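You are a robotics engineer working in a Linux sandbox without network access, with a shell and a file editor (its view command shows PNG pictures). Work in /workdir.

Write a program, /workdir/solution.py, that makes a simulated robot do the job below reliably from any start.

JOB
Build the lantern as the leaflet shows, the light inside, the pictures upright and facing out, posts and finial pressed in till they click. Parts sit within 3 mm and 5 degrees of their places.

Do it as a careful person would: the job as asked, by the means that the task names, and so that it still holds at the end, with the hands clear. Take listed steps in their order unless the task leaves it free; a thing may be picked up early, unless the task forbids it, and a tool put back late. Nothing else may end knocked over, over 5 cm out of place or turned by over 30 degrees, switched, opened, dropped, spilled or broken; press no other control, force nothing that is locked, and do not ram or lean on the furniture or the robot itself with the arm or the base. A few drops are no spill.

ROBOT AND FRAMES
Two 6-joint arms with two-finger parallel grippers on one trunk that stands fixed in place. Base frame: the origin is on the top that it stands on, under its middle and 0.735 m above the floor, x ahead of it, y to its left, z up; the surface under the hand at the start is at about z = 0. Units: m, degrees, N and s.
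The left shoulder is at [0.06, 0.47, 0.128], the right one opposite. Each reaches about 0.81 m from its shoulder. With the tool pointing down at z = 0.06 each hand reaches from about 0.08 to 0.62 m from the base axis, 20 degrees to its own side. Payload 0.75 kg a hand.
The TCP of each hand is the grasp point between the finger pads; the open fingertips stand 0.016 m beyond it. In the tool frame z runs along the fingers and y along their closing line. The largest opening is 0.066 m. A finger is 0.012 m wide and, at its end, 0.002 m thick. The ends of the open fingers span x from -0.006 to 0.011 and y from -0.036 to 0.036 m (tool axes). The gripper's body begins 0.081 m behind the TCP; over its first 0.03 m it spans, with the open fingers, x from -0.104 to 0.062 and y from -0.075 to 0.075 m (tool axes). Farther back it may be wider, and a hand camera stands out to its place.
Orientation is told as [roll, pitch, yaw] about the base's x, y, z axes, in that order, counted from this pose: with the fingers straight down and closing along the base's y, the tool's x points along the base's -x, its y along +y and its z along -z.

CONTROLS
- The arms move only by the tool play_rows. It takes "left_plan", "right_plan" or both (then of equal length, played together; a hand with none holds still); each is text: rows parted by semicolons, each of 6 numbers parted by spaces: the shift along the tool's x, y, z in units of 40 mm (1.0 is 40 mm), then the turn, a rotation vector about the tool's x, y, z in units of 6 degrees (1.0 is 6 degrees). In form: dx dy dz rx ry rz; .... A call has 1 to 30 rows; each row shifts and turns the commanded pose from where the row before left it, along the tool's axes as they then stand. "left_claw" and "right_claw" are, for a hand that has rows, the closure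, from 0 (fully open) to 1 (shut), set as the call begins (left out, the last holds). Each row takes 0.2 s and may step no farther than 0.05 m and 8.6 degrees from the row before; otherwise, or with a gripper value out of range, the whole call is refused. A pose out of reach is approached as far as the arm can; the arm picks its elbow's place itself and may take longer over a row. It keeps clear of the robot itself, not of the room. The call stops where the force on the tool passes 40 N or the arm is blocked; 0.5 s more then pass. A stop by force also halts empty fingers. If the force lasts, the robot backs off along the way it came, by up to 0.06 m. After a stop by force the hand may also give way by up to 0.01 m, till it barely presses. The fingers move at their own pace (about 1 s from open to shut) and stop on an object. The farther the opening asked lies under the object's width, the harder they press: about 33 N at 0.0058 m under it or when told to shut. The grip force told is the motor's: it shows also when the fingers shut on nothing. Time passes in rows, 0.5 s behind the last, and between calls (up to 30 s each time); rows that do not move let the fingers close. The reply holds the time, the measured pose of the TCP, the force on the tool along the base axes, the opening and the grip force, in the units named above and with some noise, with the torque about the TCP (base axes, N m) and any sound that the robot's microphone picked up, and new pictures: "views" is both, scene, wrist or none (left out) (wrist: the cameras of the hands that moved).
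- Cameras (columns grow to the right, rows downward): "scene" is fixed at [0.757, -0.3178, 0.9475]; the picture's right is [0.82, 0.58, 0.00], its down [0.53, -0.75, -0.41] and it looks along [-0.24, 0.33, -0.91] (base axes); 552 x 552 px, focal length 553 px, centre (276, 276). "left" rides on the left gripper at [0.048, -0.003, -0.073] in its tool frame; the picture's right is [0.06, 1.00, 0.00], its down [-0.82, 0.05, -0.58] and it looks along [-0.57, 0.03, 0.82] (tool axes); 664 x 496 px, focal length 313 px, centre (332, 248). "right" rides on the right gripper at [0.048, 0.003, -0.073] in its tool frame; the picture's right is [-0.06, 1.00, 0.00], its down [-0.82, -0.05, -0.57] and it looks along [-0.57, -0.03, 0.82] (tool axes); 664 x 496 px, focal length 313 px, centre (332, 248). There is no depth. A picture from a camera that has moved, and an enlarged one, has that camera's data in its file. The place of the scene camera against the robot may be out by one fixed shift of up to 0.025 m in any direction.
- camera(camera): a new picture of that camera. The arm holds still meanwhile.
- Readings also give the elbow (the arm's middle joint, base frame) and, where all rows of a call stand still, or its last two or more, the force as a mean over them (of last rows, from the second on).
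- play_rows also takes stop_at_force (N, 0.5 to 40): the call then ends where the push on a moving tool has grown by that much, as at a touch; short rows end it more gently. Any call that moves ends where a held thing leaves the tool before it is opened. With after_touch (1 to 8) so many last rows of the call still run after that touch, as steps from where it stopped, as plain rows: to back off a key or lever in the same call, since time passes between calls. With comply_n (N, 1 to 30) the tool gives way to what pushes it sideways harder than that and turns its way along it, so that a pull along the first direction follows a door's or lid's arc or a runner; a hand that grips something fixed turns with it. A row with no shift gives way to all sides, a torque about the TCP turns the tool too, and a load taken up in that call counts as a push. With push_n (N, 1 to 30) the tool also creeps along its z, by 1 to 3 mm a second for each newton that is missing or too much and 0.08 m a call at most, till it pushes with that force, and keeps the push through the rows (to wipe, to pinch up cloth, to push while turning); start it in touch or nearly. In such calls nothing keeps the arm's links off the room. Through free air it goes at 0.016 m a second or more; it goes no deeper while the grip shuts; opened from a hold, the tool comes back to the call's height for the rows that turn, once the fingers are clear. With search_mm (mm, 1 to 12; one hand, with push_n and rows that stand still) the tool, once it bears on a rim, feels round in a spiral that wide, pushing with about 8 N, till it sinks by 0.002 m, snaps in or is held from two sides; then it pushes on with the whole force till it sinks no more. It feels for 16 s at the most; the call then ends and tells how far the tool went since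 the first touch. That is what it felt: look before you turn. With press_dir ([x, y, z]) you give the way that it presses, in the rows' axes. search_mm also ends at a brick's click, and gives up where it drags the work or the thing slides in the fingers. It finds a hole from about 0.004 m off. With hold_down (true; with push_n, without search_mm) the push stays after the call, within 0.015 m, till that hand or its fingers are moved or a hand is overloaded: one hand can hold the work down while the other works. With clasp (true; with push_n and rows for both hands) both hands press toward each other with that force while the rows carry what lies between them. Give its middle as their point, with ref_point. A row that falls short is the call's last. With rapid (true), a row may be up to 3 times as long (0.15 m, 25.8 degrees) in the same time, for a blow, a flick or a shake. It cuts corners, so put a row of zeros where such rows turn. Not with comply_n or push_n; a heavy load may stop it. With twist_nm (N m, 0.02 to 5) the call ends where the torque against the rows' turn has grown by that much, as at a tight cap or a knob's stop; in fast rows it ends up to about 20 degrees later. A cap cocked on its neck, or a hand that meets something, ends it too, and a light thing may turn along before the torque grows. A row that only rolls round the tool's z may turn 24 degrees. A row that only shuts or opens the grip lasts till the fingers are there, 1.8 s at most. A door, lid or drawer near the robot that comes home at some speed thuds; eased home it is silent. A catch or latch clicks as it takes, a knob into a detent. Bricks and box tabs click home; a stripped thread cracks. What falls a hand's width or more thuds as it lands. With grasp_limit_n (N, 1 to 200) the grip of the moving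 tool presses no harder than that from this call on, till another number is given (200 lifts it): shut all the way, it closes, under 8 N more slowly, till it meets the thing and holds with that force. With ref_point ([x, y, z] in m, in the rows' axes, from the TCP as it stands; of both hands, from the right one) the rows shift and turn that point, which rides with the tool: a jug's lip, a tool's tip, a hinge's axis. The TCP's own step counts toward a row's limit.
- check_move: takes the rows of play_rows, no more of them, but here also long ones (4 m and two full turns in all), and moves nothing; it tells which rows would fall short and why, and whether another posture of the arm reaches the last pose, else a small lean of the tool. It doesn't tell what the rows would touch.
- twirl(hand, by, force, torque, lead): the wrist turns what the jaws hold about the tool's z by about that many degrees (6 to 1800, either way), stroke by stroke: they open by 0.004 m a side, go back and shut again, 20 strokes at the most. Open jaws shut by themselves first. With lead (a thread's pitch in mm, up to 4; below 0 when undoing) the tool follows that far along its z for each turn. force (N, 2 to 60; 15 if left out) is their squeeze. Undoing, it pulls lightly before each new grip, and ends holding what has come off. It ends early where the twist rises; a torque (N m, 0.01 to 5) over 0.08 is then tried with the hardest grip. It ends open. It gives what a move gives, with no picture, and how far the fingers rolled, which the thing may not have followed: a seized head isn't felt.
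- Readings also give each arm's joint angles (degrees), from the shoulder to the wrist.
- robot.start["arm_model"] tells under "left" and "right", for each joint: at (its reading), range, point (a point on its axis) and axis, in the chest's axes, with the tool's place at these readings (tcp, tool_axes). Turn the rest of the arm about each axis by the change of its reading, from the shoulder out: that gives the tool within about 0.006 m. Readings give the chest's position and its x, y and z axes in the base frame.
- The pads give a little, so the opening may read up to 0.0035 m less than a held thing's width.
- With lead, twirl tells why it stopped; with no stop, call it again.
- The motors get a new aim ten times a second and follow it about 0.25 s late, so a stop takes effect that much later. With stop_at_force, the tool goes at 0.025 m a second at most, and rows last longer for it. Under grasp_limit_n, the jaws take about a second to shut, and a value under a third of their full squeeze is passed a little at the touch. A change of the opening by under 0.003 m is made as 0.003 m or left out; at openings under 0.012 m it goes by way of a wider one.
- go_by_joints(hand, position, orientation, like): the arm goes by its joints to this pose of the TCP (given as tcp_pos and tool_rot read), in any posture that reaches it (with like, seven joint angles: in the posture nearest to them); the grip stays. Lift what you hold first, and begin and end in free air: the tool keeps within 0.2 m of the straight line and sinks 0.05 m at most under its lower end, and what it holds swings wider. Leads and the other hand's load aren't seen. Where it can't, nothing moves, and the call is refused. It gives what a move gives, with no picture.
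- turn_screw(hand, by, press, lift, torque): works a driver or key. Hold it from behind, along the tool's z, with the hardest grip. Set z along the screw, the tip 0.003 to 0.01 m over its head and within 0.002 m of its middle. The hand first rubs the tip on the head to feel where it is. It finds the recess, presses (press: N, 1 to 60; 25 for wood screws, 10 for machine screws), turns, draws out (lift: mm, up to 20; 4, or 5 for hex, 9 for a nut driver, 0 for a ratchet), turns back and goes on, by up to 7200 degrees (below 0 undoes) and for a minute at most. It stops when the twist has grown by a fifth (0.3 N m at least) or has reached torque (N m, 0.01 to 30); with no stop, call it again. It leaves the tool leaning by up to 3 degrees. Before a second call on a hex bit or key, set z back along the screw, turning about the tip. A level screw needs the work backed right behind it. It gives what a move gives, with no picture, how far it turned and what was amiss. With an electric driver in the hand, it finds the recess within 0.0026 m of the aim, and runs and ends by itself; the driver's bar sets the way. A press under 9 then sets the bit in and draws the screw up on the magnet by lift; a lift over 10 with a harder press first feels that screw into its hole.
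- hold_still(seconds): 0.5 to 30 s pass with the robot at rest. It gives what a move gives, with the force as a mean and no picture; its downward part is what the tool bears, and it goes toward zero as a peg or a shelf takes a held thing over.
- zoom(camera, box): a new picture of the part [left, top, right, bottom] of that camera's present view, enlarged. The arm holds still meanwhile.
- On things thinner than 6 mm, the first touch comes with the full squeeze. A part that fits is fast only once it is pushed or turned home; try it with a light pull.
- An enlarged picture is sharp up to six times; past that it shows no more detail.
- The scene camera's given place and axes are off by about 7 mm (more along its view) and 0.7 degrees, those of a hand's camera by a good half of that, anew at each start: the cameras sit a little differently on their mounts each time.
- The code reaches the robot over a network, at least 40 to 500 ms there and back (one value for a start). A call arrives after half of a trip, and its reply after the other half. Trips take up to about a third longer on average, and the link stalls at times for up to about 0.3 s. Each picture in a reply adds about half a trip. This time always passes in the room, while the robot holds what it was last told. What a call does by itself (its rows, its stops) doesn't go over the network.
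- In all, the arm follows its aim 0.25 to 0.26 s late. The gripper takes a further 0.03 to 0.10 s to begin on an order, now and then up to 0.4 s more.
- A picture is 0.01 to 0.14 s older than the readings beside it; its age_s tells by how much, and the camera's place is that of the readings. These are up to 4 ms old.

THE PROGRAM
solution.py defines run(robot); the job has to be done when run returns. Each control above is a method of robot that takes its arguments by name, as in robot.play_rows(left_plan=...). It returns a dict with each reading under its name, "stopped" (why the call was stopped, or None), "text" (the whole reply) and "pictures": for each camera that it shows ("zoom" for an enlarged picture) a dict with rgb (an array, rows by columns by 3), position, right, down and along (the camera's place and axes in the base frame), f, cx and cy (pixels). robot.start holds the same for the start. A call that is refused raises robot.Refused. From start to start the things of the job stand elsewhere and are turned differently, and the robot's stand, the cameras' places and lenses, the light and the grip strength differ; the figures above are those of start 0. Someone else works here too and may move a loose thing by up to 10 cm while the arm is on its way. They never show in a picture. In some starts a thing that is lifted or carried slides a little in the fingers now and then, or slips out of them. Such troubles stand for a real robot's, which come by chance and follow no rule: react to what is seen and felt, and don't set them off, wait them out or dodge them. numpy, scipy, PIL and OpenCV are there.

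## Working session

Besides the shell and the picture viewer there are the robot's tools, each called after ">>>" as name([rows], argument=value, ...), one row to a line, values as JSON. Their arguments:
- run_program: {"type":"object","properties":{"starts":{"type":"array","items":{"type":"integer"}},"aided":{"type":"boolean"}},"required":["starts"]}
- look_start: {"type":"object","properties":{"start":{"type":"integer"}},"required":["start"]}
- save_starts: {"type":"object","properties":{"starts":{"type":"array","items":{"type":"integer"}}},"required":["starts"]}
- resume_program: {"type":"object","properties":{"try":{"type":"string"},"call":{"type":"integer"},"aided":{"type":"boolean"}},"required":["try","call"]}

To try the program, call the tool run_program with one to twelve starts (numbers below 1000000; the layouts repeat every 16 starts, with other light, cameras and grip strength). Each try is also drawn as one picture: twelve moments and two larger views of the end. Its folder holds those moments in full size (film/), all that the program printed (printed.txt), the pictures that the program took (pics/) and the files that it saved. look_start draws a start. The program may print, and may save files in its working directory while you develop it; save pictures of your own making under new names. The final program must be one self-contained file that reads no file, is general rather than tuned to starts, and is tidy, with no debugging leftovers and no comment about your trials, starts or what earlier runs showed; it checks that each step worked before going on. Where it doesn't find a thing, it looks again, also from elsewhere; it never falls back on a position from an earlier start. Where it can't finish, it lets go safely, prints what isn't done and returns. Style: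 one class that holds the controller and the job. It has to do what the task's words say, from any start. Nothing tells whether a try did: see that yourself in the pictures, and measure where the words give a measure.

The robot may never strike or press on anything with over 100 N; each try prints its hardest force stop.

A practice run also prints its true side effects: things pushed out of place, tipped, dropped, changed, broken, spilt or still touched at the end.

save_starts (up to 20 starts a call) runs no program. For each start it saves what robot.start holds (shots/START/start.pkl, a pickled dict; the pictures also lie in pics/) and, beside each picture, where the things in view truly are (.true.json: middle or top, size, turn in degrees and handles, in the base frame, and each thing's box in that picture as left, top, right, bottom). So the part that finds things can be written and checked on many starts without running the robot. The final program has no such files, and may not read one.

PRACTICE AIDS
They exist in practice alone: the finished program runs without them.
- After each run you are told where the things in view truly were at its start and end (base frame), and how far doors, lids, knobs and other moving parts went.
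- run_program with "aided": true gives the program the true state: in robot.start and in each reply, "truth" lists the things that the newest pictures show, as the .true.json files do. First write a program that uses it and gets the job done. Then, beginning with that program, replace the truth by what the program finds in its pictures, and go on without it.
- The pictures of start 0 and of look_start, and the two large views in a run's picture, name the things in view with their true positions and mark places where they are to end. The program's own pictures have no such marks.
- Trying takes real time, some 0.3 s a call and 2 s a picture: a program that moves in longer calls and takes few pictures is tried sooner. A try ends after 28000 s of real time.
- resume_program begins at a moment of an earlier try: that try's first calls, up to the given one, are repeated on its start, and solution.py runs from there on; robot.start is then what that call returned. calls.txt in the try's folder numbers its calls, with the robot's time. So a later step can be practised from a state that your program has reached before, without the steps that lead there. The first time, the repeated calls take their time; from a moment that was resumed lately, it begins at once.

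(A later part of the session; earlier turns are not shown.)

View /workdir/v/m0.png

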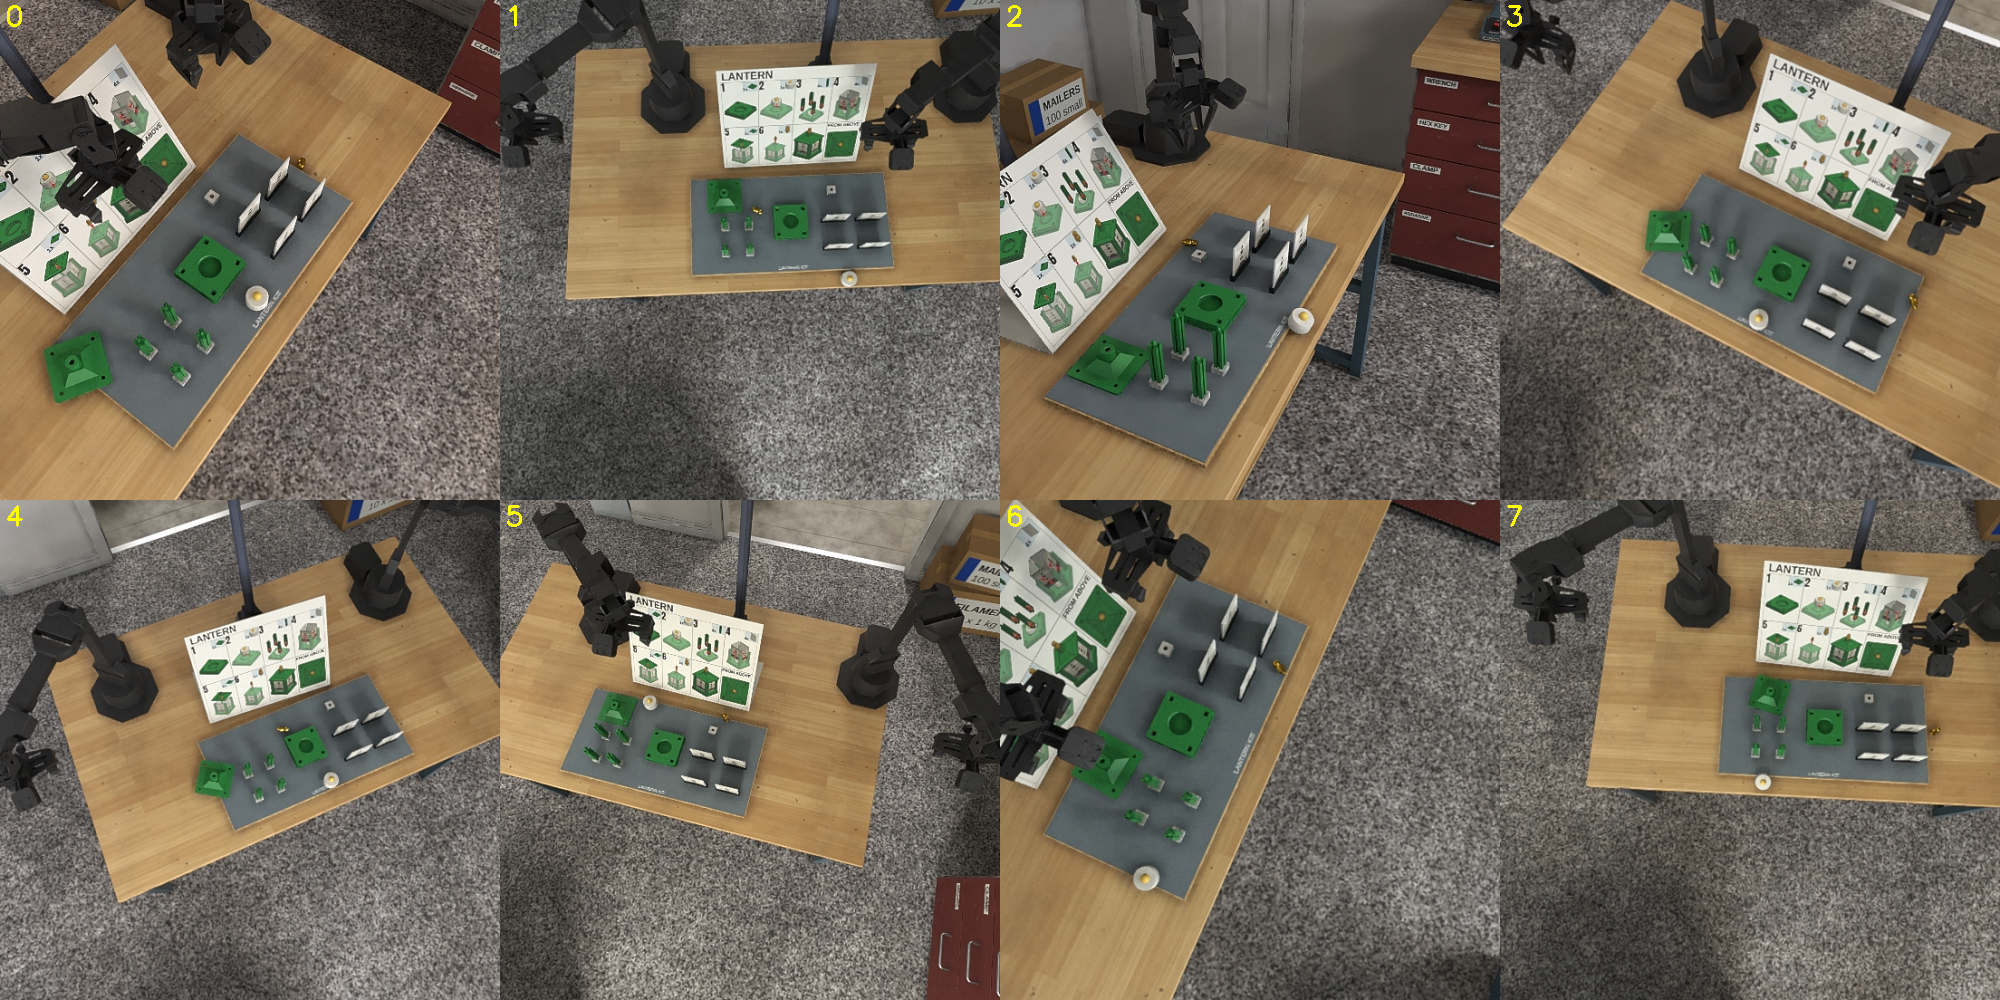

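View /workdir/v/m1.png

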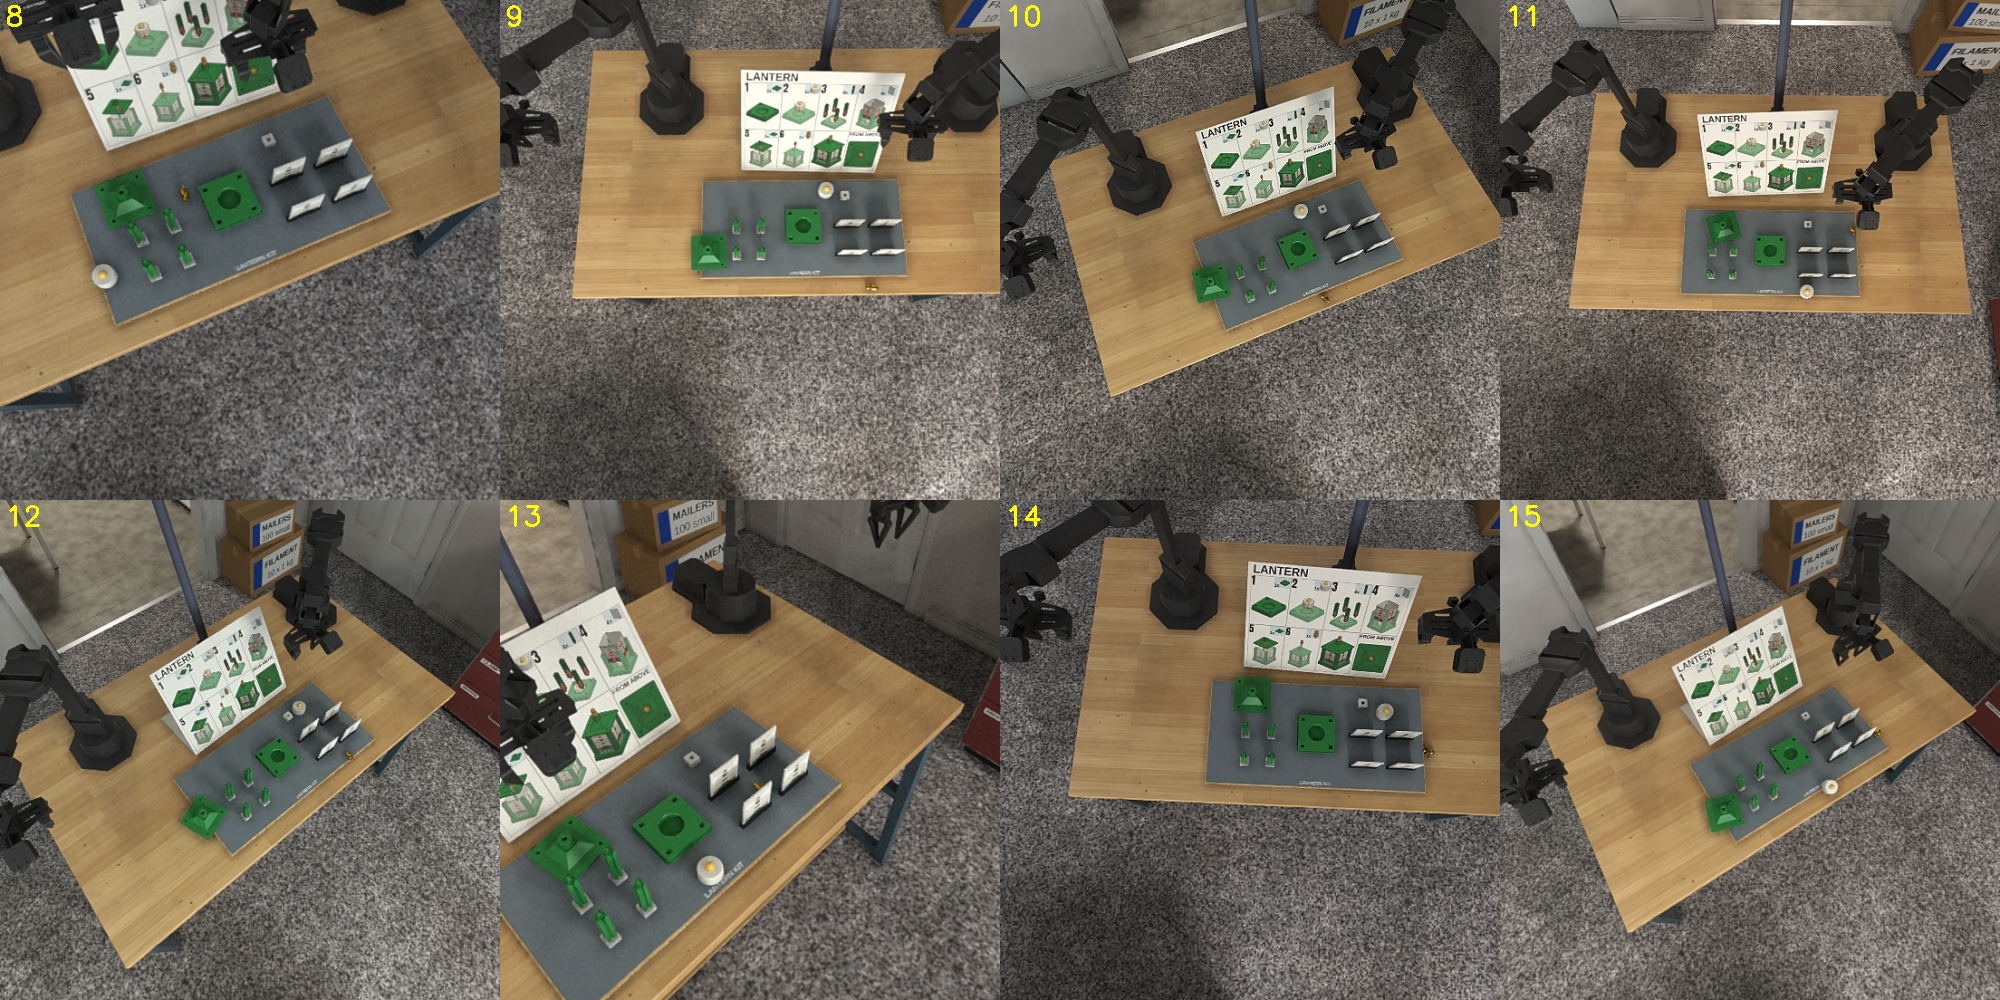

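```bash
cd /workdir; cat > solution.py <<'E'
import numpy as np
from PIL import Image
def proj(p,X):
    d=np.array(X)-p['position']; z=d@p['along']
    return p['cx']+p['f']*(d@p['right'])/z, p['cy']+p['f']*(d@p['down'])/z
def run(robot):
    p=robot.start['pictures']['scene']
    print(robot.start.keys(), [m for m in dir(robot) if not m.startswith('__')])
    T=robot.start['truth']
    print(T)
    if isinstance(T,dict): T=T.get('things',T)
    done=set()
    for t in T:
        if t['name'] in done and t['name'] not in ('corner post',): continue
        done.add(t['name'])
        if t['name']=='lantern kit board': continue
        b=t['box']; c=((b[0]+b[2])/2,(b[1]+b[3])/2); h=max(b[2]-b[0],b[3]-b[1],60)*0.55
        box=[max(0,int(c[0]-h)),max(0,int(c[1]-h)),min(552,int(c[0]+h)),min(552,int(c[1]+h))]
        r=robot.zoom(camera='scene',box=box)
        z=r['pictures']['zoom']; print(t['name'],box,z['rgb'].shape,z['f'],z['cx'],z['cy'],z['along'],r['time_s'])
E
```

```text
(no output)
```

>>> run_program(starts=[3,2], aided=true)

```text
start 3: the program crashed; ended at 0 s after 0 calls; force stops 0; side effects: none; picture: runs/003_start3/film.png
truly, at the start (base frame, m): light puck middle [0.592, -0.068, 0.028], turned 162.0 degrees; picture panel middle [0.557, 0.058, 0.051], turned 90.0 degrees; picture panel middle [0.557, 0.16, 0.051], turned 90.0 degrees; picture panel middle [0.472, 0.058, 0.051], turned 90.0 degrees; picture panel middle [0.472, 0.16, 0.051], turned 90.0 degrees; lantern roof middle [0.498, -0.361, 0.03], turned -155.0 degrees; corner post middle [0.555, -0.195, 0.061], turned 90.0 degrees; corner post middle [0.555, -0.265, 0.061], turned 90.0 degrees; corner post middle [0.477, -0.195, 0.061], turned 90.0 degrees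; corner post middle [0.477, -0.265, 0.061], turned 90.0 degrees; finial middle [0.393, 0.225, 0.02], turned 132.0 degrees; leaflet middle [0.174, -0.084, 0.133], turned 88.0 degrees; lantern base middle [0.47, -0.07, 0.02], turned 90.0 degrees; lantern kit board middle [0.47, -0.07, 0.013], turned 90.0 degrees
truly, at the end (base frame, m): light puck middle [0.592, -0.068, 0.028], turned 162.0 degrees; picture panel middle [0.557, 0.058, 0.051], turned 90.0 degrees; picture panel middle [0.557, 0.16, 0.051], turned 90.0 degrees; picture panel middle [0.472, 0.058, 0.051], turned 90.0 degrees; picture panel middle [0.472, 0.16, 0.051], turned 90.0 degrees; lantern roof middle [0.498, -0.361, 0.03], turned -155.0 degrees; corner post middle [0.555, -0.195, 0.061], turned 90.0 degrees; corner post middle [0.555, -0.265, 0.061], turned 90.0 degrees; corner post middle [0.477, -0.195, 0.061], turned 90.0 degrees; corner post middle [0.477, -0.265, 0.061], turned 90.0 degrees; finial middle [0.393, 0.225, 0.02], turned 132.0 degrees; leaflet middle [0.174, -0.084, 0.133], turned 88.0 degrees; lantern base middle [0.47, -0.07, 0.02], turned 90.0 degrees; lantern kit board middle [0.47, -0.07, 0.013], turned 90.0 degrees
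ition', 'chest axes', 'truth', 'pictures', 'arm_model']) ['Refused', '_answer', '_n', 'start']
[{'name': 'light puck', 'centre': [0.592, -0.068, 0.028], 'size': [0.044, 0.044, 0.034], 'yaw': 162.0, 'tilt': 0, 'foot_top_z': [0.011, 0.045]}, {'name': 'picture panel', 'centre': [0.557, 0.058, 0.051], 'size': [0.067, 0.003, 0.079], 'yaw': 90.0, 'tilt': 3, 'foot_top_z': [0.011, 0.09]}, {'name': 'picture panel', 'centre': [0.557, 0.16, 0.051], 'size': [0.067, 0.003, 0.079], 'yaw': 90.0, 'tilt': 3, 'foot_top_z': [0.011, 0.09]}, {'name': 'picture panel', 'centre': [0.472, 0.058, 0.051], 'size': [0.067, 0.003, 0.079], 'yaw': 90.0, 'tilt': 3, 'foot_top_z': [0.011, 0.09]}, {'name': 'picture panel', 'centre': [0.472, 0.16, 0.051], 'size': [0.067, 0.003, 0.079], 'yaw': 90.0, 'tilt': 3, 'foot_top_z': [0.011, 0.09]}, {'name': 'lantern roof', 'centre': [0.498, -0.361, 0.03], 'size': [0.104, 0.104, 0.038], 'yaw': -155.0, 'tilt': 0, 'foot_top_z': [0.011, 0.049]}, {'name': 'corner post', 'centre': [0.555, -0.195, 0.061], 'size': [0.016, 0.016, 0.096], 'yaw': 90.0, 'tilt': 0, 'foot_top_z': [0.013, 0.109]}, {'name': 'corner post', 'centre': [0.555, -0.265, 0.061], 'size': [0.016, 0.016, 0.096], 'yaw': 90.0, 'tilt': 0, 'foot_top_z': [0.013, 0.109]}, {'name': 'corner post', 'centre': [0.477, -0.195, 0.061], 'size': [0.016, 0.016, 0.096], 'yaw': 90.0, 'tilt': 0, 'foot_top_z': [0.013, 0.109]}, {'name': 'corner post', 'centre': [0.477, -0.265, 0.061], 'size': [0.016, 0.016, 0.096], 'yaw': 90.0, 'tilt': 0, 'foot_top_z': [0.013, 0.109]}, {'name': 'finial', 'centre': [0.393, 0.225, 0.02], 'size': [0.018, 0.018, 0.036], 'yaw': 132.0, 'tilt': 90, 'foot_top_z': [0.009, 0.03]}, {'name': 'leaflet', 'centre': [0.174, -0.084, 0.133], 'size': [0.41, 0.193, 0.265], 'yaw': 88.0, 'tilt': 0, 'foot_top_z': [0.0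, 0.265]}, {'name': 'lantern base', 'centre': [0.47, -0.07, 0.02], 'size': [0.104, 0.104, 0.018], 'yaw': 90.0, 'tilt': 0, 'foot_top_z': [0.011, 0.029]}, {'name': 'lantern kit board', 'centre': [0.47, -0.07, 0.013], 'size': [0.6, 0.3, 0.025], 'yaw': 90.0, 'tilt': 0, 'foot_top_z': [0.0, 0.025]}]
Traceback (most recent call last):
  File "solution.py", line 17, in run
    b=t['box']; c=((b[0]+b[2])/2,(b[1]+b[3])/2); h=max(b[2]-b[0],b[3]-b[1],60)*0.55
      ~^^^^^^^
KeyError: 'box'

start 2: the program crashed; ended at 0 s after 0 calls; force stops 0; side effects: none; picture: runs/003_start2/film.png
truly, at the start (base frame, m): light puck middle [0.638, -0.032, 0.023], turned -43.0 degrees; picture panel middle [0.557, 0.058, 0.051], turned 90.0 degrees; picture panel middle [0.557, 0.16, 0.051], turned 90.0 degrees; picture panel middle [0.472, 0.058, 0.051], turned 90.0 degrees; picture panel middle [0.472, 0.16, 0.051], turned 90.0 degrees; lantern roof middle [0.38, -0.265, 0.03], turned 90.0 degrees; corner post middle [0.555, -0.195, 0.061], turned 90.0 degrees; corner post middle [0.555, -0.265, 0.061], turned 90.0 degrees; corner post middle [0.477, -0.195, 0.061], turned 90.0 degrees; corner post middle [0.477, -0.265, 0.061], turned 90.0 degrees; finial middle [0.337, 0.089, 0.02], turned -74.0 degrees; leaflet middle [0.166, -0.08, 0.133], turned 92.0 degrees; lantern base middle [0.47, -0.07, 0.02], turned 90.0 degrees; lantern kit board middle [0.47, -0.07, 0.013], turned 90.0 degrees
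truly, at the end (base frame, m): light puck middle [0.638, -0.032, 0.023], turned -43.0 degrees; picture panel middle [0.557, 0.058, 0.051], turned 90.0 degrees; picture panel middle [0.557, 0.16, 0.051], turned 90.0 degrees; picture panel middle [0.472, 0.058, 0.051], turned 90.0 degrees; picture panel middle [0.472, 0.16, 0.051], turned 90.0 degrees; lantern roof middle [0.38, -0.265, 0.03], turned 90.0 degrees; corner post middle [0.555, -0.195, 0.061], turned 90.0 degrees; corner post middle [0.555, -0.265, 0.061], turned 90.0 degrees; corner post middle [0.477, -0.195, 0.061], turned 90.0 degrees; corner post middle [0.477, -0.265, 0.061], turned 90.0 degrees; finial middle [0.337, 0.089, 0.02], turned -74.0 degrees; leaflet middle [0.166, -0.08, 0.133], turned 92.0 degrees; lantern base middle [0.47, -0.07, 0.02], turned 90.0 degrees; lantern kit board middle [0.47, -0.07, 0.013], turned 90.0 degrees
osition', 'chest axes', 'truth', 'pictures', 'arm_model']) ['Refused', '_answer', '_n', 'start']
[{'name': 'light puck', 'centre': [0.638, -0.032, 0.023], 'size': [0.044, 0.044, 0.034], 'yaw': -43.0, 'tilt': 19, 'foot_top_z': [-0.003, 0.048]}, {'name': 'picture panel', 'centre': [0.557, 0.058, 0.051], 'size': [0.067, 0.003, 0.079], 'yaw': 90.0, 'tilt': 3, 'foot_top_z': [0.011, 0.09]}, {'name': 'picture panel', 'centre': [0.557, 0.16, 0.051], 'size': [0.067, 0.003, 0.079], 'yaw': 90.0, 'tilt': 3, 'foot_top_z': [0.011, 0.09]}, {'name': 'picture panel', 'centre': [0.472, 0.058, 0.051], 'size': [0.067, 0.003, 0.079], 'yaw': 90.0, 'tilt': 3, 'foot_top_z': [0.011, 0.09]}, {'name': 'picture panel', 'centre': [0.472, 0.16, 0.051], 'size': [0.067, 0.003, 0.079], 'yaw': 90.0, 'tilt': 3, 'foot_top_z': [0.011, 0.09]}, {'name': 'lantern roof', 'centre': [0.38, -0.265, 0.03], 'size':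 [0.104, 0.104, 0.038], 'yaw': 90.0, 'tilt': 0, 'foot_top_z': [0.011, 0.049]}, {'name': 'corner post', 'centre': [0.555, -0.195, 0.061], 'size': [0.016, 0.016, 0.096], 'yaw': 90.0, 'tilt': 0, 'foot_top_z': [0.013, 0.109]}, {'name': 'corner post', 'centre': [0.555, -0.265, 0.061], 'size': [0.016, 0.016, 0.096], 'yaw': 90.0, 'tilt': 0, 'foot_top_z': [0.013, 0.109]}, {'name': 'corner post', 'centre': [0.477, -0.195, 0.061], 'size': [0.016, 0.016, 0.096], 'yaw': 90.0, 'tilt': 0, 'foot_top_z': [0.013, 0.109]}, {'name': 'corner post', 'centre': [0.477, -0.265, 0.061], 'size': [0.016, 0.016, 0.096], 'yaw': 90.0, 'tilt': 0, 'foot_top_z': [0.013, 0.109]}, {'name': 'finial', 'centre': [0.337, 0.089, 0.02], 'size': [0.018, 0.018, 0.036], 'yaw': -74.0, 'tilt': 90, 'foot_top_z': [0.009, 0.03]}, {'name': 'leaflet', 'centre': [0.166, -0.08, 0.133], 'size': [0.41, 0.193, 0.265], 'yaw': 92.0, 'tilt': 0, 'foot_top_z': [0.0, 0.265]}, {'name': 'lantern base', 'centre': [0.47, -0.07, 0.02], 'size': [0.104, 0.104, 0.018], 'yaw': 90.0, 'tilt': 0, 'foot_top_z': [0.011, 0.029]}, {'name': 'lantern kit board', 'centre': [0.47, -0.07, 0.013], 'size': [0.6, 0.3, 0.025], 'yaw': 90.0, 'tilt': 0, 'foot_top_z': [0.0, 0.025]}]
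Traceback (most recent call last):
  File "solution.py", line 17, in run
    b=t['box']; c=((b[0]+b[2])/2,(b[1]+b[3])/2); h=max(b[2]-b[0],b[3]-b[1],60)*0.55
      ~^^^^^^^
KeyError: 'box'
```

```bash
cd /workdir; cat > solution.py <<'E'
import numpy as np
from PIL import Image
def proj(p,X):
    d=np.array(X)-p['position']; z=d@p['along']
    return p['cx']+p['f']*(d@p['right'])/z, p['cy']+p['f']*(d@p['down'])/z, p['f']/z
def run(robot):
    p=robot.start['pictures']['scene']
    T=robot.start['truth']
    done=set()
    def zoom(c,h):
        box=[max(0,int(c[0]-h)),max(0,int(c[1]-h)),min(552,int(c[0]+h)),min(552,int(c[1]+h))]
        r=robot.zoom(camera='scene',box=box)
        z=r['pictures']['zoom']; print(box,z['rgb'].shape,z['f'],z['cx'],z['cy'],z['along'],r['time_s'])
    for t in T:
        if t['name'] in done: continue
        done.add(t['name'])
        if t['name']=='lantern kit board': continue
        u,v,s=proj(p,t['centre'])
        if t['name']=='leaflet':
            for dy in (-0.11,0.11):
                u,v,s=proj(p,np.array(t['centre'])+[0,dy,0]); zoom((u,v),s*0.14)
        else:
            zoom((u,v),46)
E
```

```text
(no output)
```

>>> run_program(starts=[3], aided=true)

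```text
start 3: the program crashed; ended at 1 s after 1 calls; force stops 0; side effects: none; picture: runs/004_start3/film.png
truly, at the start (base frame, m): light puck middle [0.592, -0.068, 0.028], turned 162.0 degrees; picture panel middle [0.557, 0.058, 0.051], turned 90.0 degrees; picture panel middle [0.557, 0.16, 0.051], turned 90.0 degrees; picture panel middle [0.472, 0.058, 0.051], turned 90.0 degrees; picture panel middle [0.472, 0.16, 0.051], turned 90.0 degrees; lantern roof middle [0.498, -0.361, 0.03], turned -155.0 degrees; corner post middle [0.555, -0.195, 0.061], turned 90.0 degrees; corner post middle [0.555, -0.265, 0.061], turned 90.0 degrees; corner post middle [0.477, -0.195, 0.061], turned 90.0 degrees; corner post middle [0.477, -0.265, 0.061], turned 90.0 degrees; finial middle [0.393, 0.225, 0.02], turned 132.0 degrees; leaflet middle [0.174, -0.084, 0.133], turned 88.0 degrees; lantern base middle [0.47, -0.07, 0.02], turned 90.0 degrees; lantern kit board middle [0.47, -0.07, 0.013], turned 90.0 degrees
truly, at the end (base frame, m): light puck middle [0.592, -0.068, 0.028], turned 162.0 degrees; picture panel middle [0.557, 0.058, 0.051], turned 90.0 degrees; picture panel middle [0.557, 0.16, 0.051], turned 90.0 degrees; picture panel middle [0.472, 0.058, 0.051], turned 90.0 degrees; picture panel middle [0.472, 0.16, 0.051], turned 90.0 degrees; lantern roof middle [0.498, -0.361, 0.03], turned -155.0 degrees; corner post middle [0.555, -0.195, 0.061], turned 90.0 degrees; corner post middle [0.555, -0.265, 0.061], turned 90.0 degrees; corner post middle [0.477, -0.195, 0.061], turned 90.0 degrees; corner post middle [0.477, -0.265, 0.061], turned 90.0 degrees; finial middle [0.393, 0.225, 0.02], turned 132.0 degrees; leaflet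 middle [0.174, -0.084, 0.133], turned 88.0 degrees; lantern base middle [0.47, -0.07, 0.02], turned 90.0 degrees; lantern kit board middle [0.47, -0.07, 0.013], turned 90.0 degrees
Traceback (most recent call last):
  File "solution.py", line 23, in run
    zoom((u,v),46)
    ~~~~^^^^^^^^^^
  File "solution.py", line 13, in zoom
    z=r['pictures']['zoom']; print(box,z['rgb'].shape,z['f'],z['cx'],z['cy'],z['along'],r['time_s'])
                                                                                        ~^^^^^^^^^^
KeyError: 'time_s'
```

```bash
cd /workdir; sed -i "s/,r\['time_s'\])/,list(r.keys()))/" solution.py
```

```text
(no output)
```

>>> run_program(starts=[3], aided=true)

```text
start 3: the program ran to its end; ended at 5 s after 8 calls; force stops 0; side effects: none; picture: runs/005_start3/film.png
truly, at the start (base frame, m): light puck middle [0.592, -0.068, 0.028], turned 162.0 degrees; picture panel middle [0.557, 0.058, 0.051], turned 90.0 degrees; picture panel middle [0.557, 0.16, 0.051], turned 90.0 degrees; picture panel middle [0.472, 0.058, 0.051], turned 90.0 degrees; picture panel middle [0.472, 0.16, 0.051], turned 90.0 degrees; lantern roof middle [0.498, -0.361, 0.03], turned -155.0 degrees; corner post middle [0.555, -0.195, 0.061], turned 90.0 degrees; corner post middle [0.555, -0.265, 0.061], turned 90.0 degrees; corner post middle [0.477, -0.195, 0.061], turned 90.0 degrees; corner post middle [0.477, -0.265, 0.061], turned 90.0 degrees; finial middle [0.393, 0.225, 0.02], turned 132.0 degrees; leaflet middle [0.174, -0.084, 0.133], turned 88.0 degrees; lantern base middle [0.47, -0.07, 0.02], turned 90.0 degrees; lantern kit board middle [0.47, -0.07, 0.013], turned 90.0 degrees
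truly, at the end (base frame, m): light puck middle [0.592, -0.068, 0.028], turned 162.0 degrees; picture panel middle [0.557, 0.058, 0.051], turned 90.0 degrees; picture panel middle [0.557, 0.16, 0.051], turned 90.0 degrees; picture panel middle [0.472, 0.058, 0.051], turned 90.0 degrees; picture panel middle [0.472, 0.16, 0.051], turned 90.0 degrees; lantern roof middle [0.498, -0.361, 0.03], turned -155.0 degrees; corner post middle [0.555, -0.195, 0.061], turned 90.0 degrees; corner post middle [0.555, -0.265, 0.061], turned 90.0 degrees; corner post middle [0.477, -0.195, 0.061], turned 90.0 degrees; corner post middle [0.477, -0.265, 0.061], turned 90.0 degrees; finial middle [0.393, 0.225, 0.02], turned 132.0 degrees; leaflet middle [0.174, -0.084, 0.133], turned 88.0 degrees; lantern base middle [0.47, -0.07, 0.02], turned 90.0 degrees; lantern kit board middle [0.47, -0.07, 0.013], turned 90.0 degrees
[241, 296, 333, 388] (552, 552, 3) 3189.3 210.0 -120.0 [-0.2964 -0.1534 -0.9426] ['stopped', 'text', '6.00 times; it has an f, cx and cy of its own', 'truth', 'pictures']
[306, 306, 398, 398] (552, 552, 3) 3189.3 -180.0 -180.0 [-0.2964 -0.1534 -0.9426] ['stopped', 'text', '6.00 times; it has an f, cx and cy of its own', 'truth', 'pictures']
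[139, 196, 231, 288] (552, 552, 3) 3189.3 822.0 480.0 [-0.2964 -0.1534 -0.9426] ['stopped', 'text', '6.00 times; it has an f, cx and cy of its own', 'truth', 'pictures']
[193, 248, 285, 340] (552, 552, 3) 3189.3 498.0 168.0 [-0.2964 -0.1534 -0.9426] ['stopped', 'text', '6.00 times; it has an f, cx and cy of its own', 'truth', 'pictures']
[411, 276, 503, 368] (552, 552, 3) 3189.3 -810.0 0.0 [-0.2964 -0.1534 -0.9426] ['stopped', 'text', '6.00 times; it has an f, cx and cy of its own', 'truth', 'pictures']
[258, 64, 391, 197] (552, 552, 3) 2206.1 74.7 879.9 [-0.2964 -0.1534 -0.9426] ['stopped', 'text', '4.15 times; it has an f, cx and cy of its own', 'truth', 'pictures']
[353, 104, 490, 241] (552, 552, 3) 2141.7 -310.2 693.0 [-0.2964 -0.1534 -0.9426] ['stopped', 'text', '4.03 times; it has an f, cx and cy of its own', 'truth', 'pictures']
[266, 245, 358, 337] (552, 552, 3) 3189.3 60.0 186.0 [-0.2964 -0.1534 -0.9426] ['stopped', 'text', '6.00 times; it has an f, cx and cy of its own', 'truth', 'pictures']
```

```bash
cd /workdir; ls runs/005_start3 runs/005_start3/pics; cat runs/005_start3/calls.txt; cat > mont.py <<'E'
import sys, numpy as np, cv2
# usage: mont.py out cols scale files...
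out,cols,sc=sys.argv[1],int(sys.argv[2]),float(sys.argv[3])
ims=[]
for f in sys.argv[4:]:
    im=cv2.imread(f); im=cv2.resize(im,None,fx=sc,fy=sc,interpolation=cv2.INTER_AREA if sc<1 else cv2.INTER_CUBIC)
    cv2.putText(im,f.split('/')[-1][:-4],(3,14),0,0.45,(0,255,255),1); ims.append(im)
H=max(i.shape[0] for i in ims); W=max(i.shape[1] for i in ims)
rows=(len(ims)+cols-1)//cols
M=np.zeros((H*rows,W*cols,3),np.uint8)
for k,i in enumerate(ims): M[k//cols*H:k//cols*H+i.shape[0],k%cols*W:k%cols*W+i.shape[1]]=i
cv2.imwrite(out,M)
E
P=runs/005_start3/pics; python3 mont.py v/a.png 2 1.5 $P/006*.png $P/007*.png; python3 mont.py v/b.png 3 0.9 $P/00[1-58]*zoom*.png
```

```text
runs/005_start3:
calls.txt
film
film.png
pics
printed.txt
solution.py

runs/005_start3/pics:
000_left.json
000_left.png
000_right.json
000_right.png
000_scene.json
000_scene.png
001_zoom.json
001_zoom.png
002_zoom.json
002_zoom.png
003_zoom.json
003_zoom.png
004_zoom.json
004_zoom.png
005_zoom.json
005_zoom.png
006_zoom.json
006_zoom.png
007_zoom.json
007_zoom.png
008_zoom.json
008_zoom.png
1 0.2 s zoom
2 0.8 s zoom
3 1.5 s zoom
4 2.1 s zoom
5 2.8 s zoom
6 3.4 s zoom
7 4.0 s zoom
8 4.6 s zoom
```

View /workdir/v/a.png

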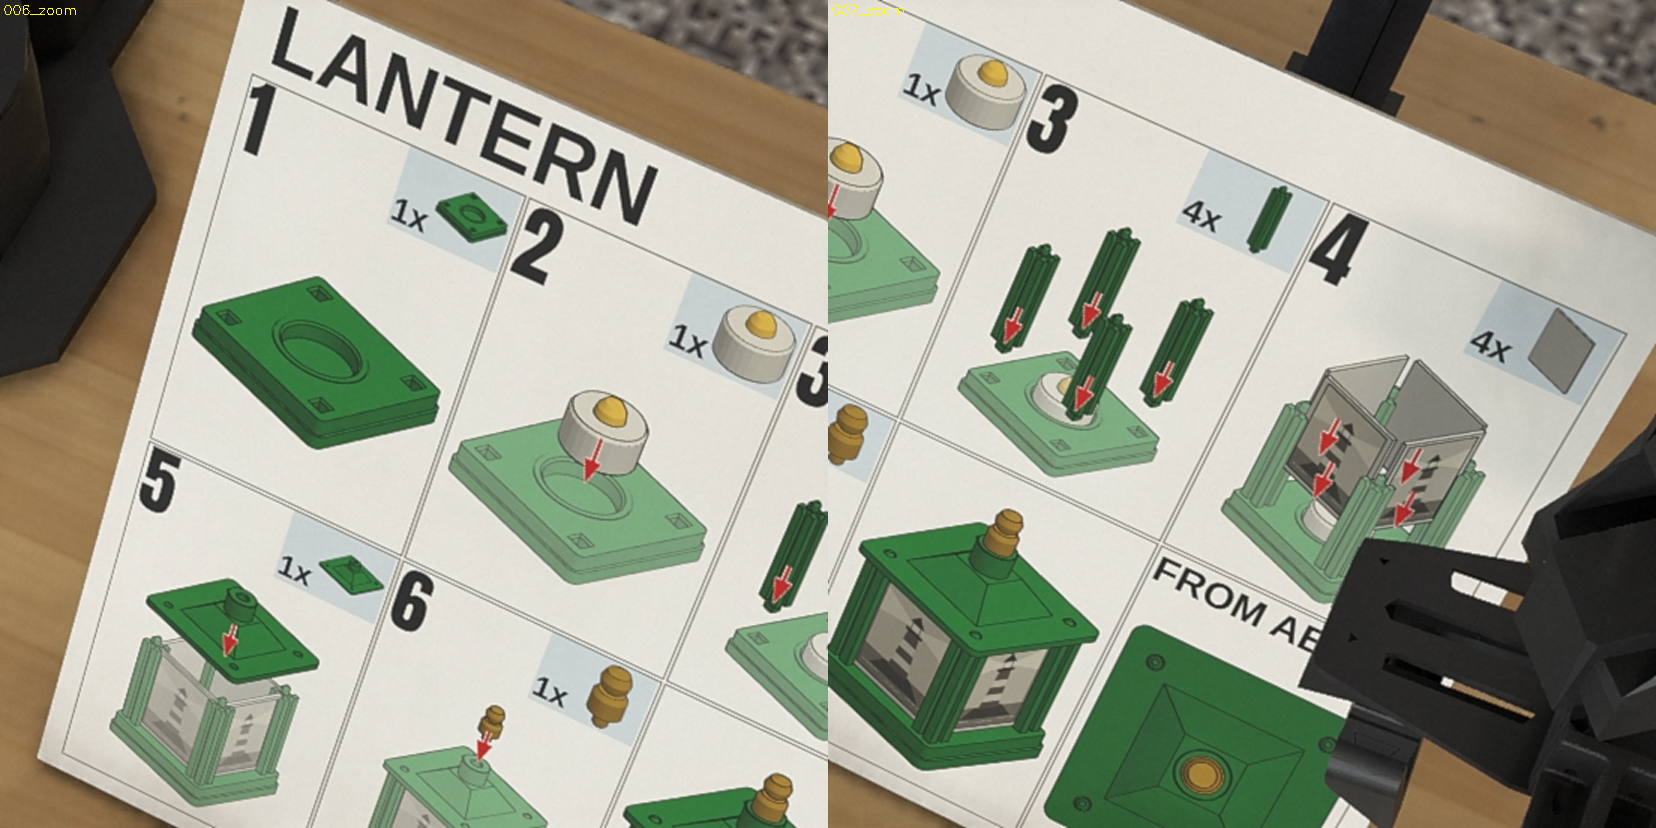

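View /workdir/v/b.png

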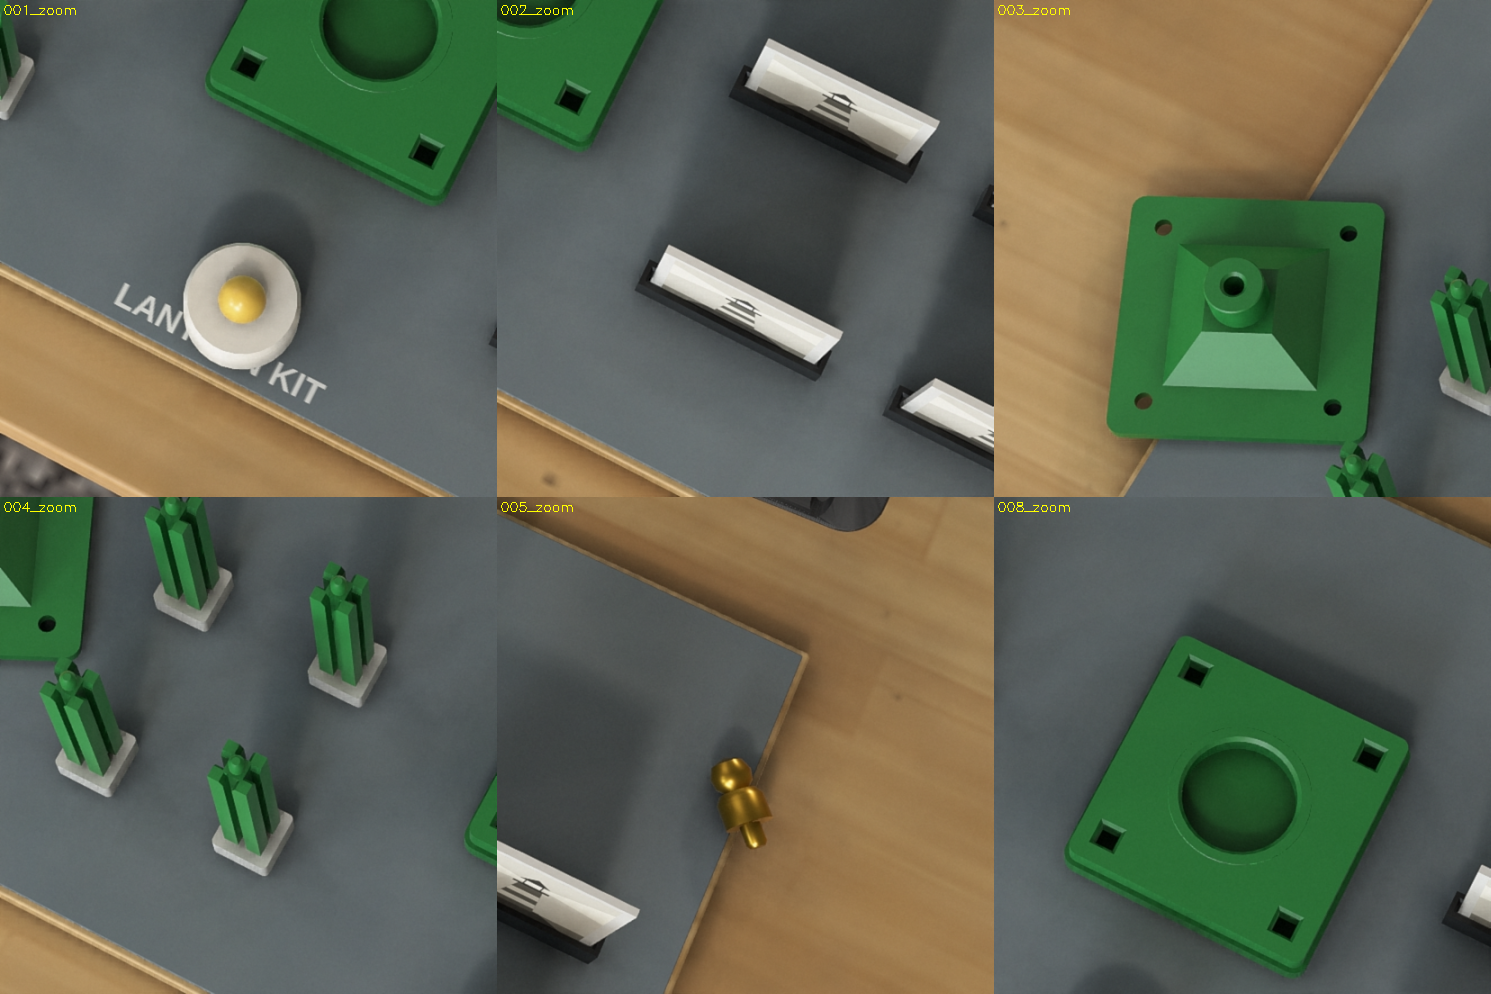

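```bash
cd /workdir
cat > solution.py <<'E'
import numpy as np, pickle
from scipy.spatial.transform import Rotation as Rot
R0=np.diag([-1.,1,-1])
def R_of(rpy): return Rot.from_euler('xyz',rpy,degrees=True).as_matrix()@R0
def run(robot):
    st=dict(robot.start); log=[]
    def call(n,**k):
        r=getattr(robot,n)(**k); st.update({a:b for a,b in r.items() if a!='pictures'})
        log.append((n,k,{a:b for a,b in r.items() if a not in('pictures','truth')})); return r
    def pose(h): return np.array(st[h+'_tcp_pos']),R_of(st[h+'_tool_rot'])
    def rel(h,dp,dR=np.eye(3),still=0,**k):
        p,R=pose(h); rv=Rot.from_matrix(R.T@dR@R).as_rotvec()
        n=int(max(1,np.ceil(np.linalg.norm(dp)/0.03),np.ceil(np.degrees(np.linalg.norm(rv))/6)))
        rows=[]
        for i in range(n):
            Ri=R@Rot.from_rotvec(rv*i/n).as_matrix()
            rows.append(' '.join('%.5f'%x for x in np.r_[Ri.T@np.array(dp)/n/0.04,np.degrees(rv)/n/6]))
        rows+=['0 0 0 0 0 0']*still
        r=call('play_rows',**{h+'_plan':';'.join(rows)},**k)
        p2,R2=pose(h)
        print(h,np.round(np.array(dp)*1e3,1),'->',np.round((p2-p)*1e3,1),st[h+'_tool_rot'],st[h+'_contact_force'],st['time_s'],r['stopped'])
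        return r
    def goto(h,p,rpy,**k):
        q,R=pose(h); return rel(h,np.array(p)-q,R_of(rpy)@R.T,**k)
    goto('left',[0.40,0.30,0.25],[0,0,0])
    goto('right',[0.45,-0.25,0.22],[0,0,0])
    r=goto('right',[0.47,-0.07,0.14],[0,0,0],views='wrist')
    print(r['text'])
    for i in range(2): rel('right',[0,0,0],still=2)
    for ax in range(3):
        for s in (1,1,1,1,-1,-1,-1,-1):
            d=np.zeros(3); d[ax]=s*0.001; rel('right',d)
    call('camera',camera='right')
    call('zoom',camera='right',box=[200,80,464,277])
    goto('right',[0.47,-0.07,0.07],[0,0,0],views='wrist',right_claw=1)
    goto('right',[0.47,-0.07,0.17],[0,0,0])
    goto('right',[0.477,-0.195,0.16],[0,0,0],views='wrist',right_claw=0)
    call('zoom',camera='right',box=[200,80,464,277])
    goto('left',[0.47,0.06,0.16],[0,0,-90],views='both')
    call('zoom',camera='left',box=[200,80,464,277])
    pickle.dump(log,open('log.pkl','wb'))
E
```

```text
(no output)
```

>>> run_program(starts=[3])

```text
start 3: the program ran to its end; ended at 53 s after 37 calls; force stops 0; side effects: none; picture: runs/006_start3/film.png
truly, at the start (base frame, m): light puck middle [0.592, -0.068, 0.028], turned 162.0 degrees; picture panel middle [0.557, 0.058, 0.051], turned 90.0 degrees; picture panel middle [0.557, 0.16, 0.051], turned 90.0 degrees; picture panel middle [0.472, 0.058, 0.051], turned 90.0 degrees; picture panel middle [0.472, 0.16, 0.051], turned 90.0 degrees; lantern roof middle [0.498, -0.361, 0.03], turned -155.0 degrees; corner post middle [0.555, -0.195, 0.061], turned 90.0 degrees; corner post middle [0.555, -0.265, 0.061], turned 90.0 degrees; corner post middle [0.477, -0.195, 0.061], turned 90.0 degrees; corner post middle [0.477, -0.265, 0.061], turned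 90.0 degrees; finial middle [0.393, 0.225, 0.02], turned 132.0 degrees; leaflet middle [0.174, -0.084, 0.133], turned 88.0 degrees; lantern base middle [0.47, -0.07, 0.02], turned 90.0 degrees; lantern kit board middle [0.47, -0.07, 0.013], turned 90.0 degrees
truly, at the end (base frame, m): light puck middle [0.592, -0.068, 0.028], turned 162.0 degrees; picture panel middle [0.557, 0.058, 0.051], turned 90.0 degrees; picture panel middle [0.557, 0.16, 0.051], turned 90.0 degrees; picture panel middle [0.472, 0.058, 0.051], turned 90.0 degrees; picture panel middle [0.472, 0.16, 0.051], turned 90.0 degrees; lantern roof middle [0.498, -0.361, 0.03], turned -155.0 degrees; corner post middle [0.555, -0.195, 0.061], turned 90.0 degrees; corner post middle [0.555, -0.265, 0.061], turned 90.0 degrees; corner post middle [0.477, -0.195, 0.061], turned 90.0 degrees; corner post middle [0.477, -0.265, 0.061], turned 90.0 degrees; finial middle [0.393, 0.225, 0.02], turned 132.0 degrees; lantern base middle [0.47, -0.07, 0.02], turned 90.0 degrees; lantern kit board middle [0.47, -0.07, 0.013], turned 90.0 degrees; leaflet middle [0.174, -0.084, 0.133], turned 88.0 degrees
   3.2 -4.8] [-1.1, 0.1, 0.0] [5.6, 4.7, -3.2] 10.4 None
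right [0. 0. 0.] -> [-0.4 -0.7 -2. ] [-1.4, 0.4, 0.0] [5.9, 5.1, -2.1] 11.9 None
right [1. 0. 0.] -> [0.  0.  0.2] [-1.4, 0.4, 0.0] [5.4, 6.3, -2.1] 13.0 None
right [1. 0. 0.] -> [0.  0.  0.2] [-1.4, 0.4, 0.0] [5.9, 5.2, -2.7] 14.2 None
right [1. 0. 0.] -> [-0.1  0.   0.1] [-1.4, 0.4, 0.0] [4.9, 4.9, -1.6] 15.3 None
right [1. 0. 0.] -> [0.3 0.2 0. ] [-1.3, 0.3, 0.0] [6.8, 6.4, -1.0] 16.4 None
right [-1.  0.  0.] -> [-1.1 -0.9 -1.1] [-1.6, 0.6, 0.0] [0.5, 0.0, -3.2] 17.5 None
right [-1.  0.  0.] -> [ 0.2 -0.3  1. ] [-1.6, 0.6, 0.0] [-1.5, -0.8, -2.8] 18.7 None
right [-1.  0.  0.] -> [ 0.5  0.8 -0.5] [-1.4, 0.4, 0.0] [10.1, 9.3, -0.7] 19.9 None
right [-1.  0.  0.] -> [-0.7 -0.7 -1.8] [-1.6, 0.6, 0.0] [4.4, 4.5, -2.7] 21.0 None
right [0. 1. 0.] -> [0.1 0.2 0.4] [-1.5, 0.6, 0.0] [6.2, 4.4, -2.7] 22.1 None
right [0. 1. 0.] -> [-0.2  0.   0.6] [-1.5, 0.6, 0.0] [-0.4, -1.0, -3.3] 23.2 None
right [0. 1. 0.] -> [-0.4  0.9  8.5] [-1.0, 0.0, 0.0] [-4.8, -5.5, -1.8] 24.4 None
right [0. 1. 0.] -> [-0.3  0.2  0.6] [-0.9, -0.1, 0.0] [-6.2, -6.8, -1.2] 25.6 None
right [ 0. -1.  0.] -> [0.  0.1 2.6] [-0.7, -0.3, 0.0] [-7.4, -6.8, -0.8] 26.7 None
right [ 0. -1.  0.] -> [ 0.1  0.2 -4.9] [-1.1, 0.1, 0.0] [2.2, 1.9, -0.2] 27.9 None
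right [ 0. -1.  0.] -> [ 0.4  0.4 -7.4] [-1.4, 0.5, 0.0] [11.2, 9.7, -0.4] 29.1 None
right [ 0. -1.  0.] -> [-0.4 -0.3  2.5] [-1.1, 0.1, 0.0] [12.3, 11.4, 0.4] 30.5 None
right [0. 0. 1.] -> [-1.4 -1.2 -1.2] [-1.5, 0.6, 0.0] [1.7, 1.4, -2.9] 31.8 None
right [0. 0. 1.] -> [1.  0.7 1.6] [-1.3, 0.4, 0.0] [10.9, 9.5, 0.1] 32.9 None
right [0. 0. 1.] -> [0.  0.  0.2] [-1.3, 0.4, 0.0] [11.0, 10.3, 0.1] 34.1 None
right [0. 0. 1.] -> [-1.  -0.7 13.4] [-0.7, -0.3, 0.0] [-6.2, -7.5, -0.6] 35.3 None
right [ 0.  0. -1.] -> [0.1 0.1 0.4] [-0.7, -0.3, 0.0] [-3.7, -4.4, 1.7] 36.4 None
right [ 0.  0. -1.] -> [0. 0. 0.] [-0.6, -0.3, 0.0] [-4.0, -2.7, 1.8] 37.6 None
right [ 0.  0. -1.] -> [  1.3   1.2 -12.7] [-1.1, 0.1, 0.0] [12.3, 9.9, 0.0] 38.8 None
right [ 0.  0. -1.] -> [-1.3 -1.2 -3.7] [-1.6, 0.7, 0.0] [0.4, -0.9, -3.0] 39.9 None
right [  1.7  10.3 -58.6] -> [  5.6  12.3 -38.5] [1.6, -1.8, -0.1] [2.3, 1.1, 3.4] 42.5 None
right [-3.9 -2.  79.9] -> [-4.9 -3.3 31.5] [-0.5, 0.5, 0.1] [-4.3, -4.7, -1.5] 44.0 None
right [   8.  -123.7   38.4] -> [   3.8 -121.7   38.4] [0.5, -0.5, -0.2] [-6.1, -3.6, -3.3] 46.2 None
left [  70.2 -240.5  -88.1] -> [  62.1 -210.2  -80.3] [-0.4, 0.8, -78.8] [-6.2, 5.4, -0.1] 51.3 None
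```

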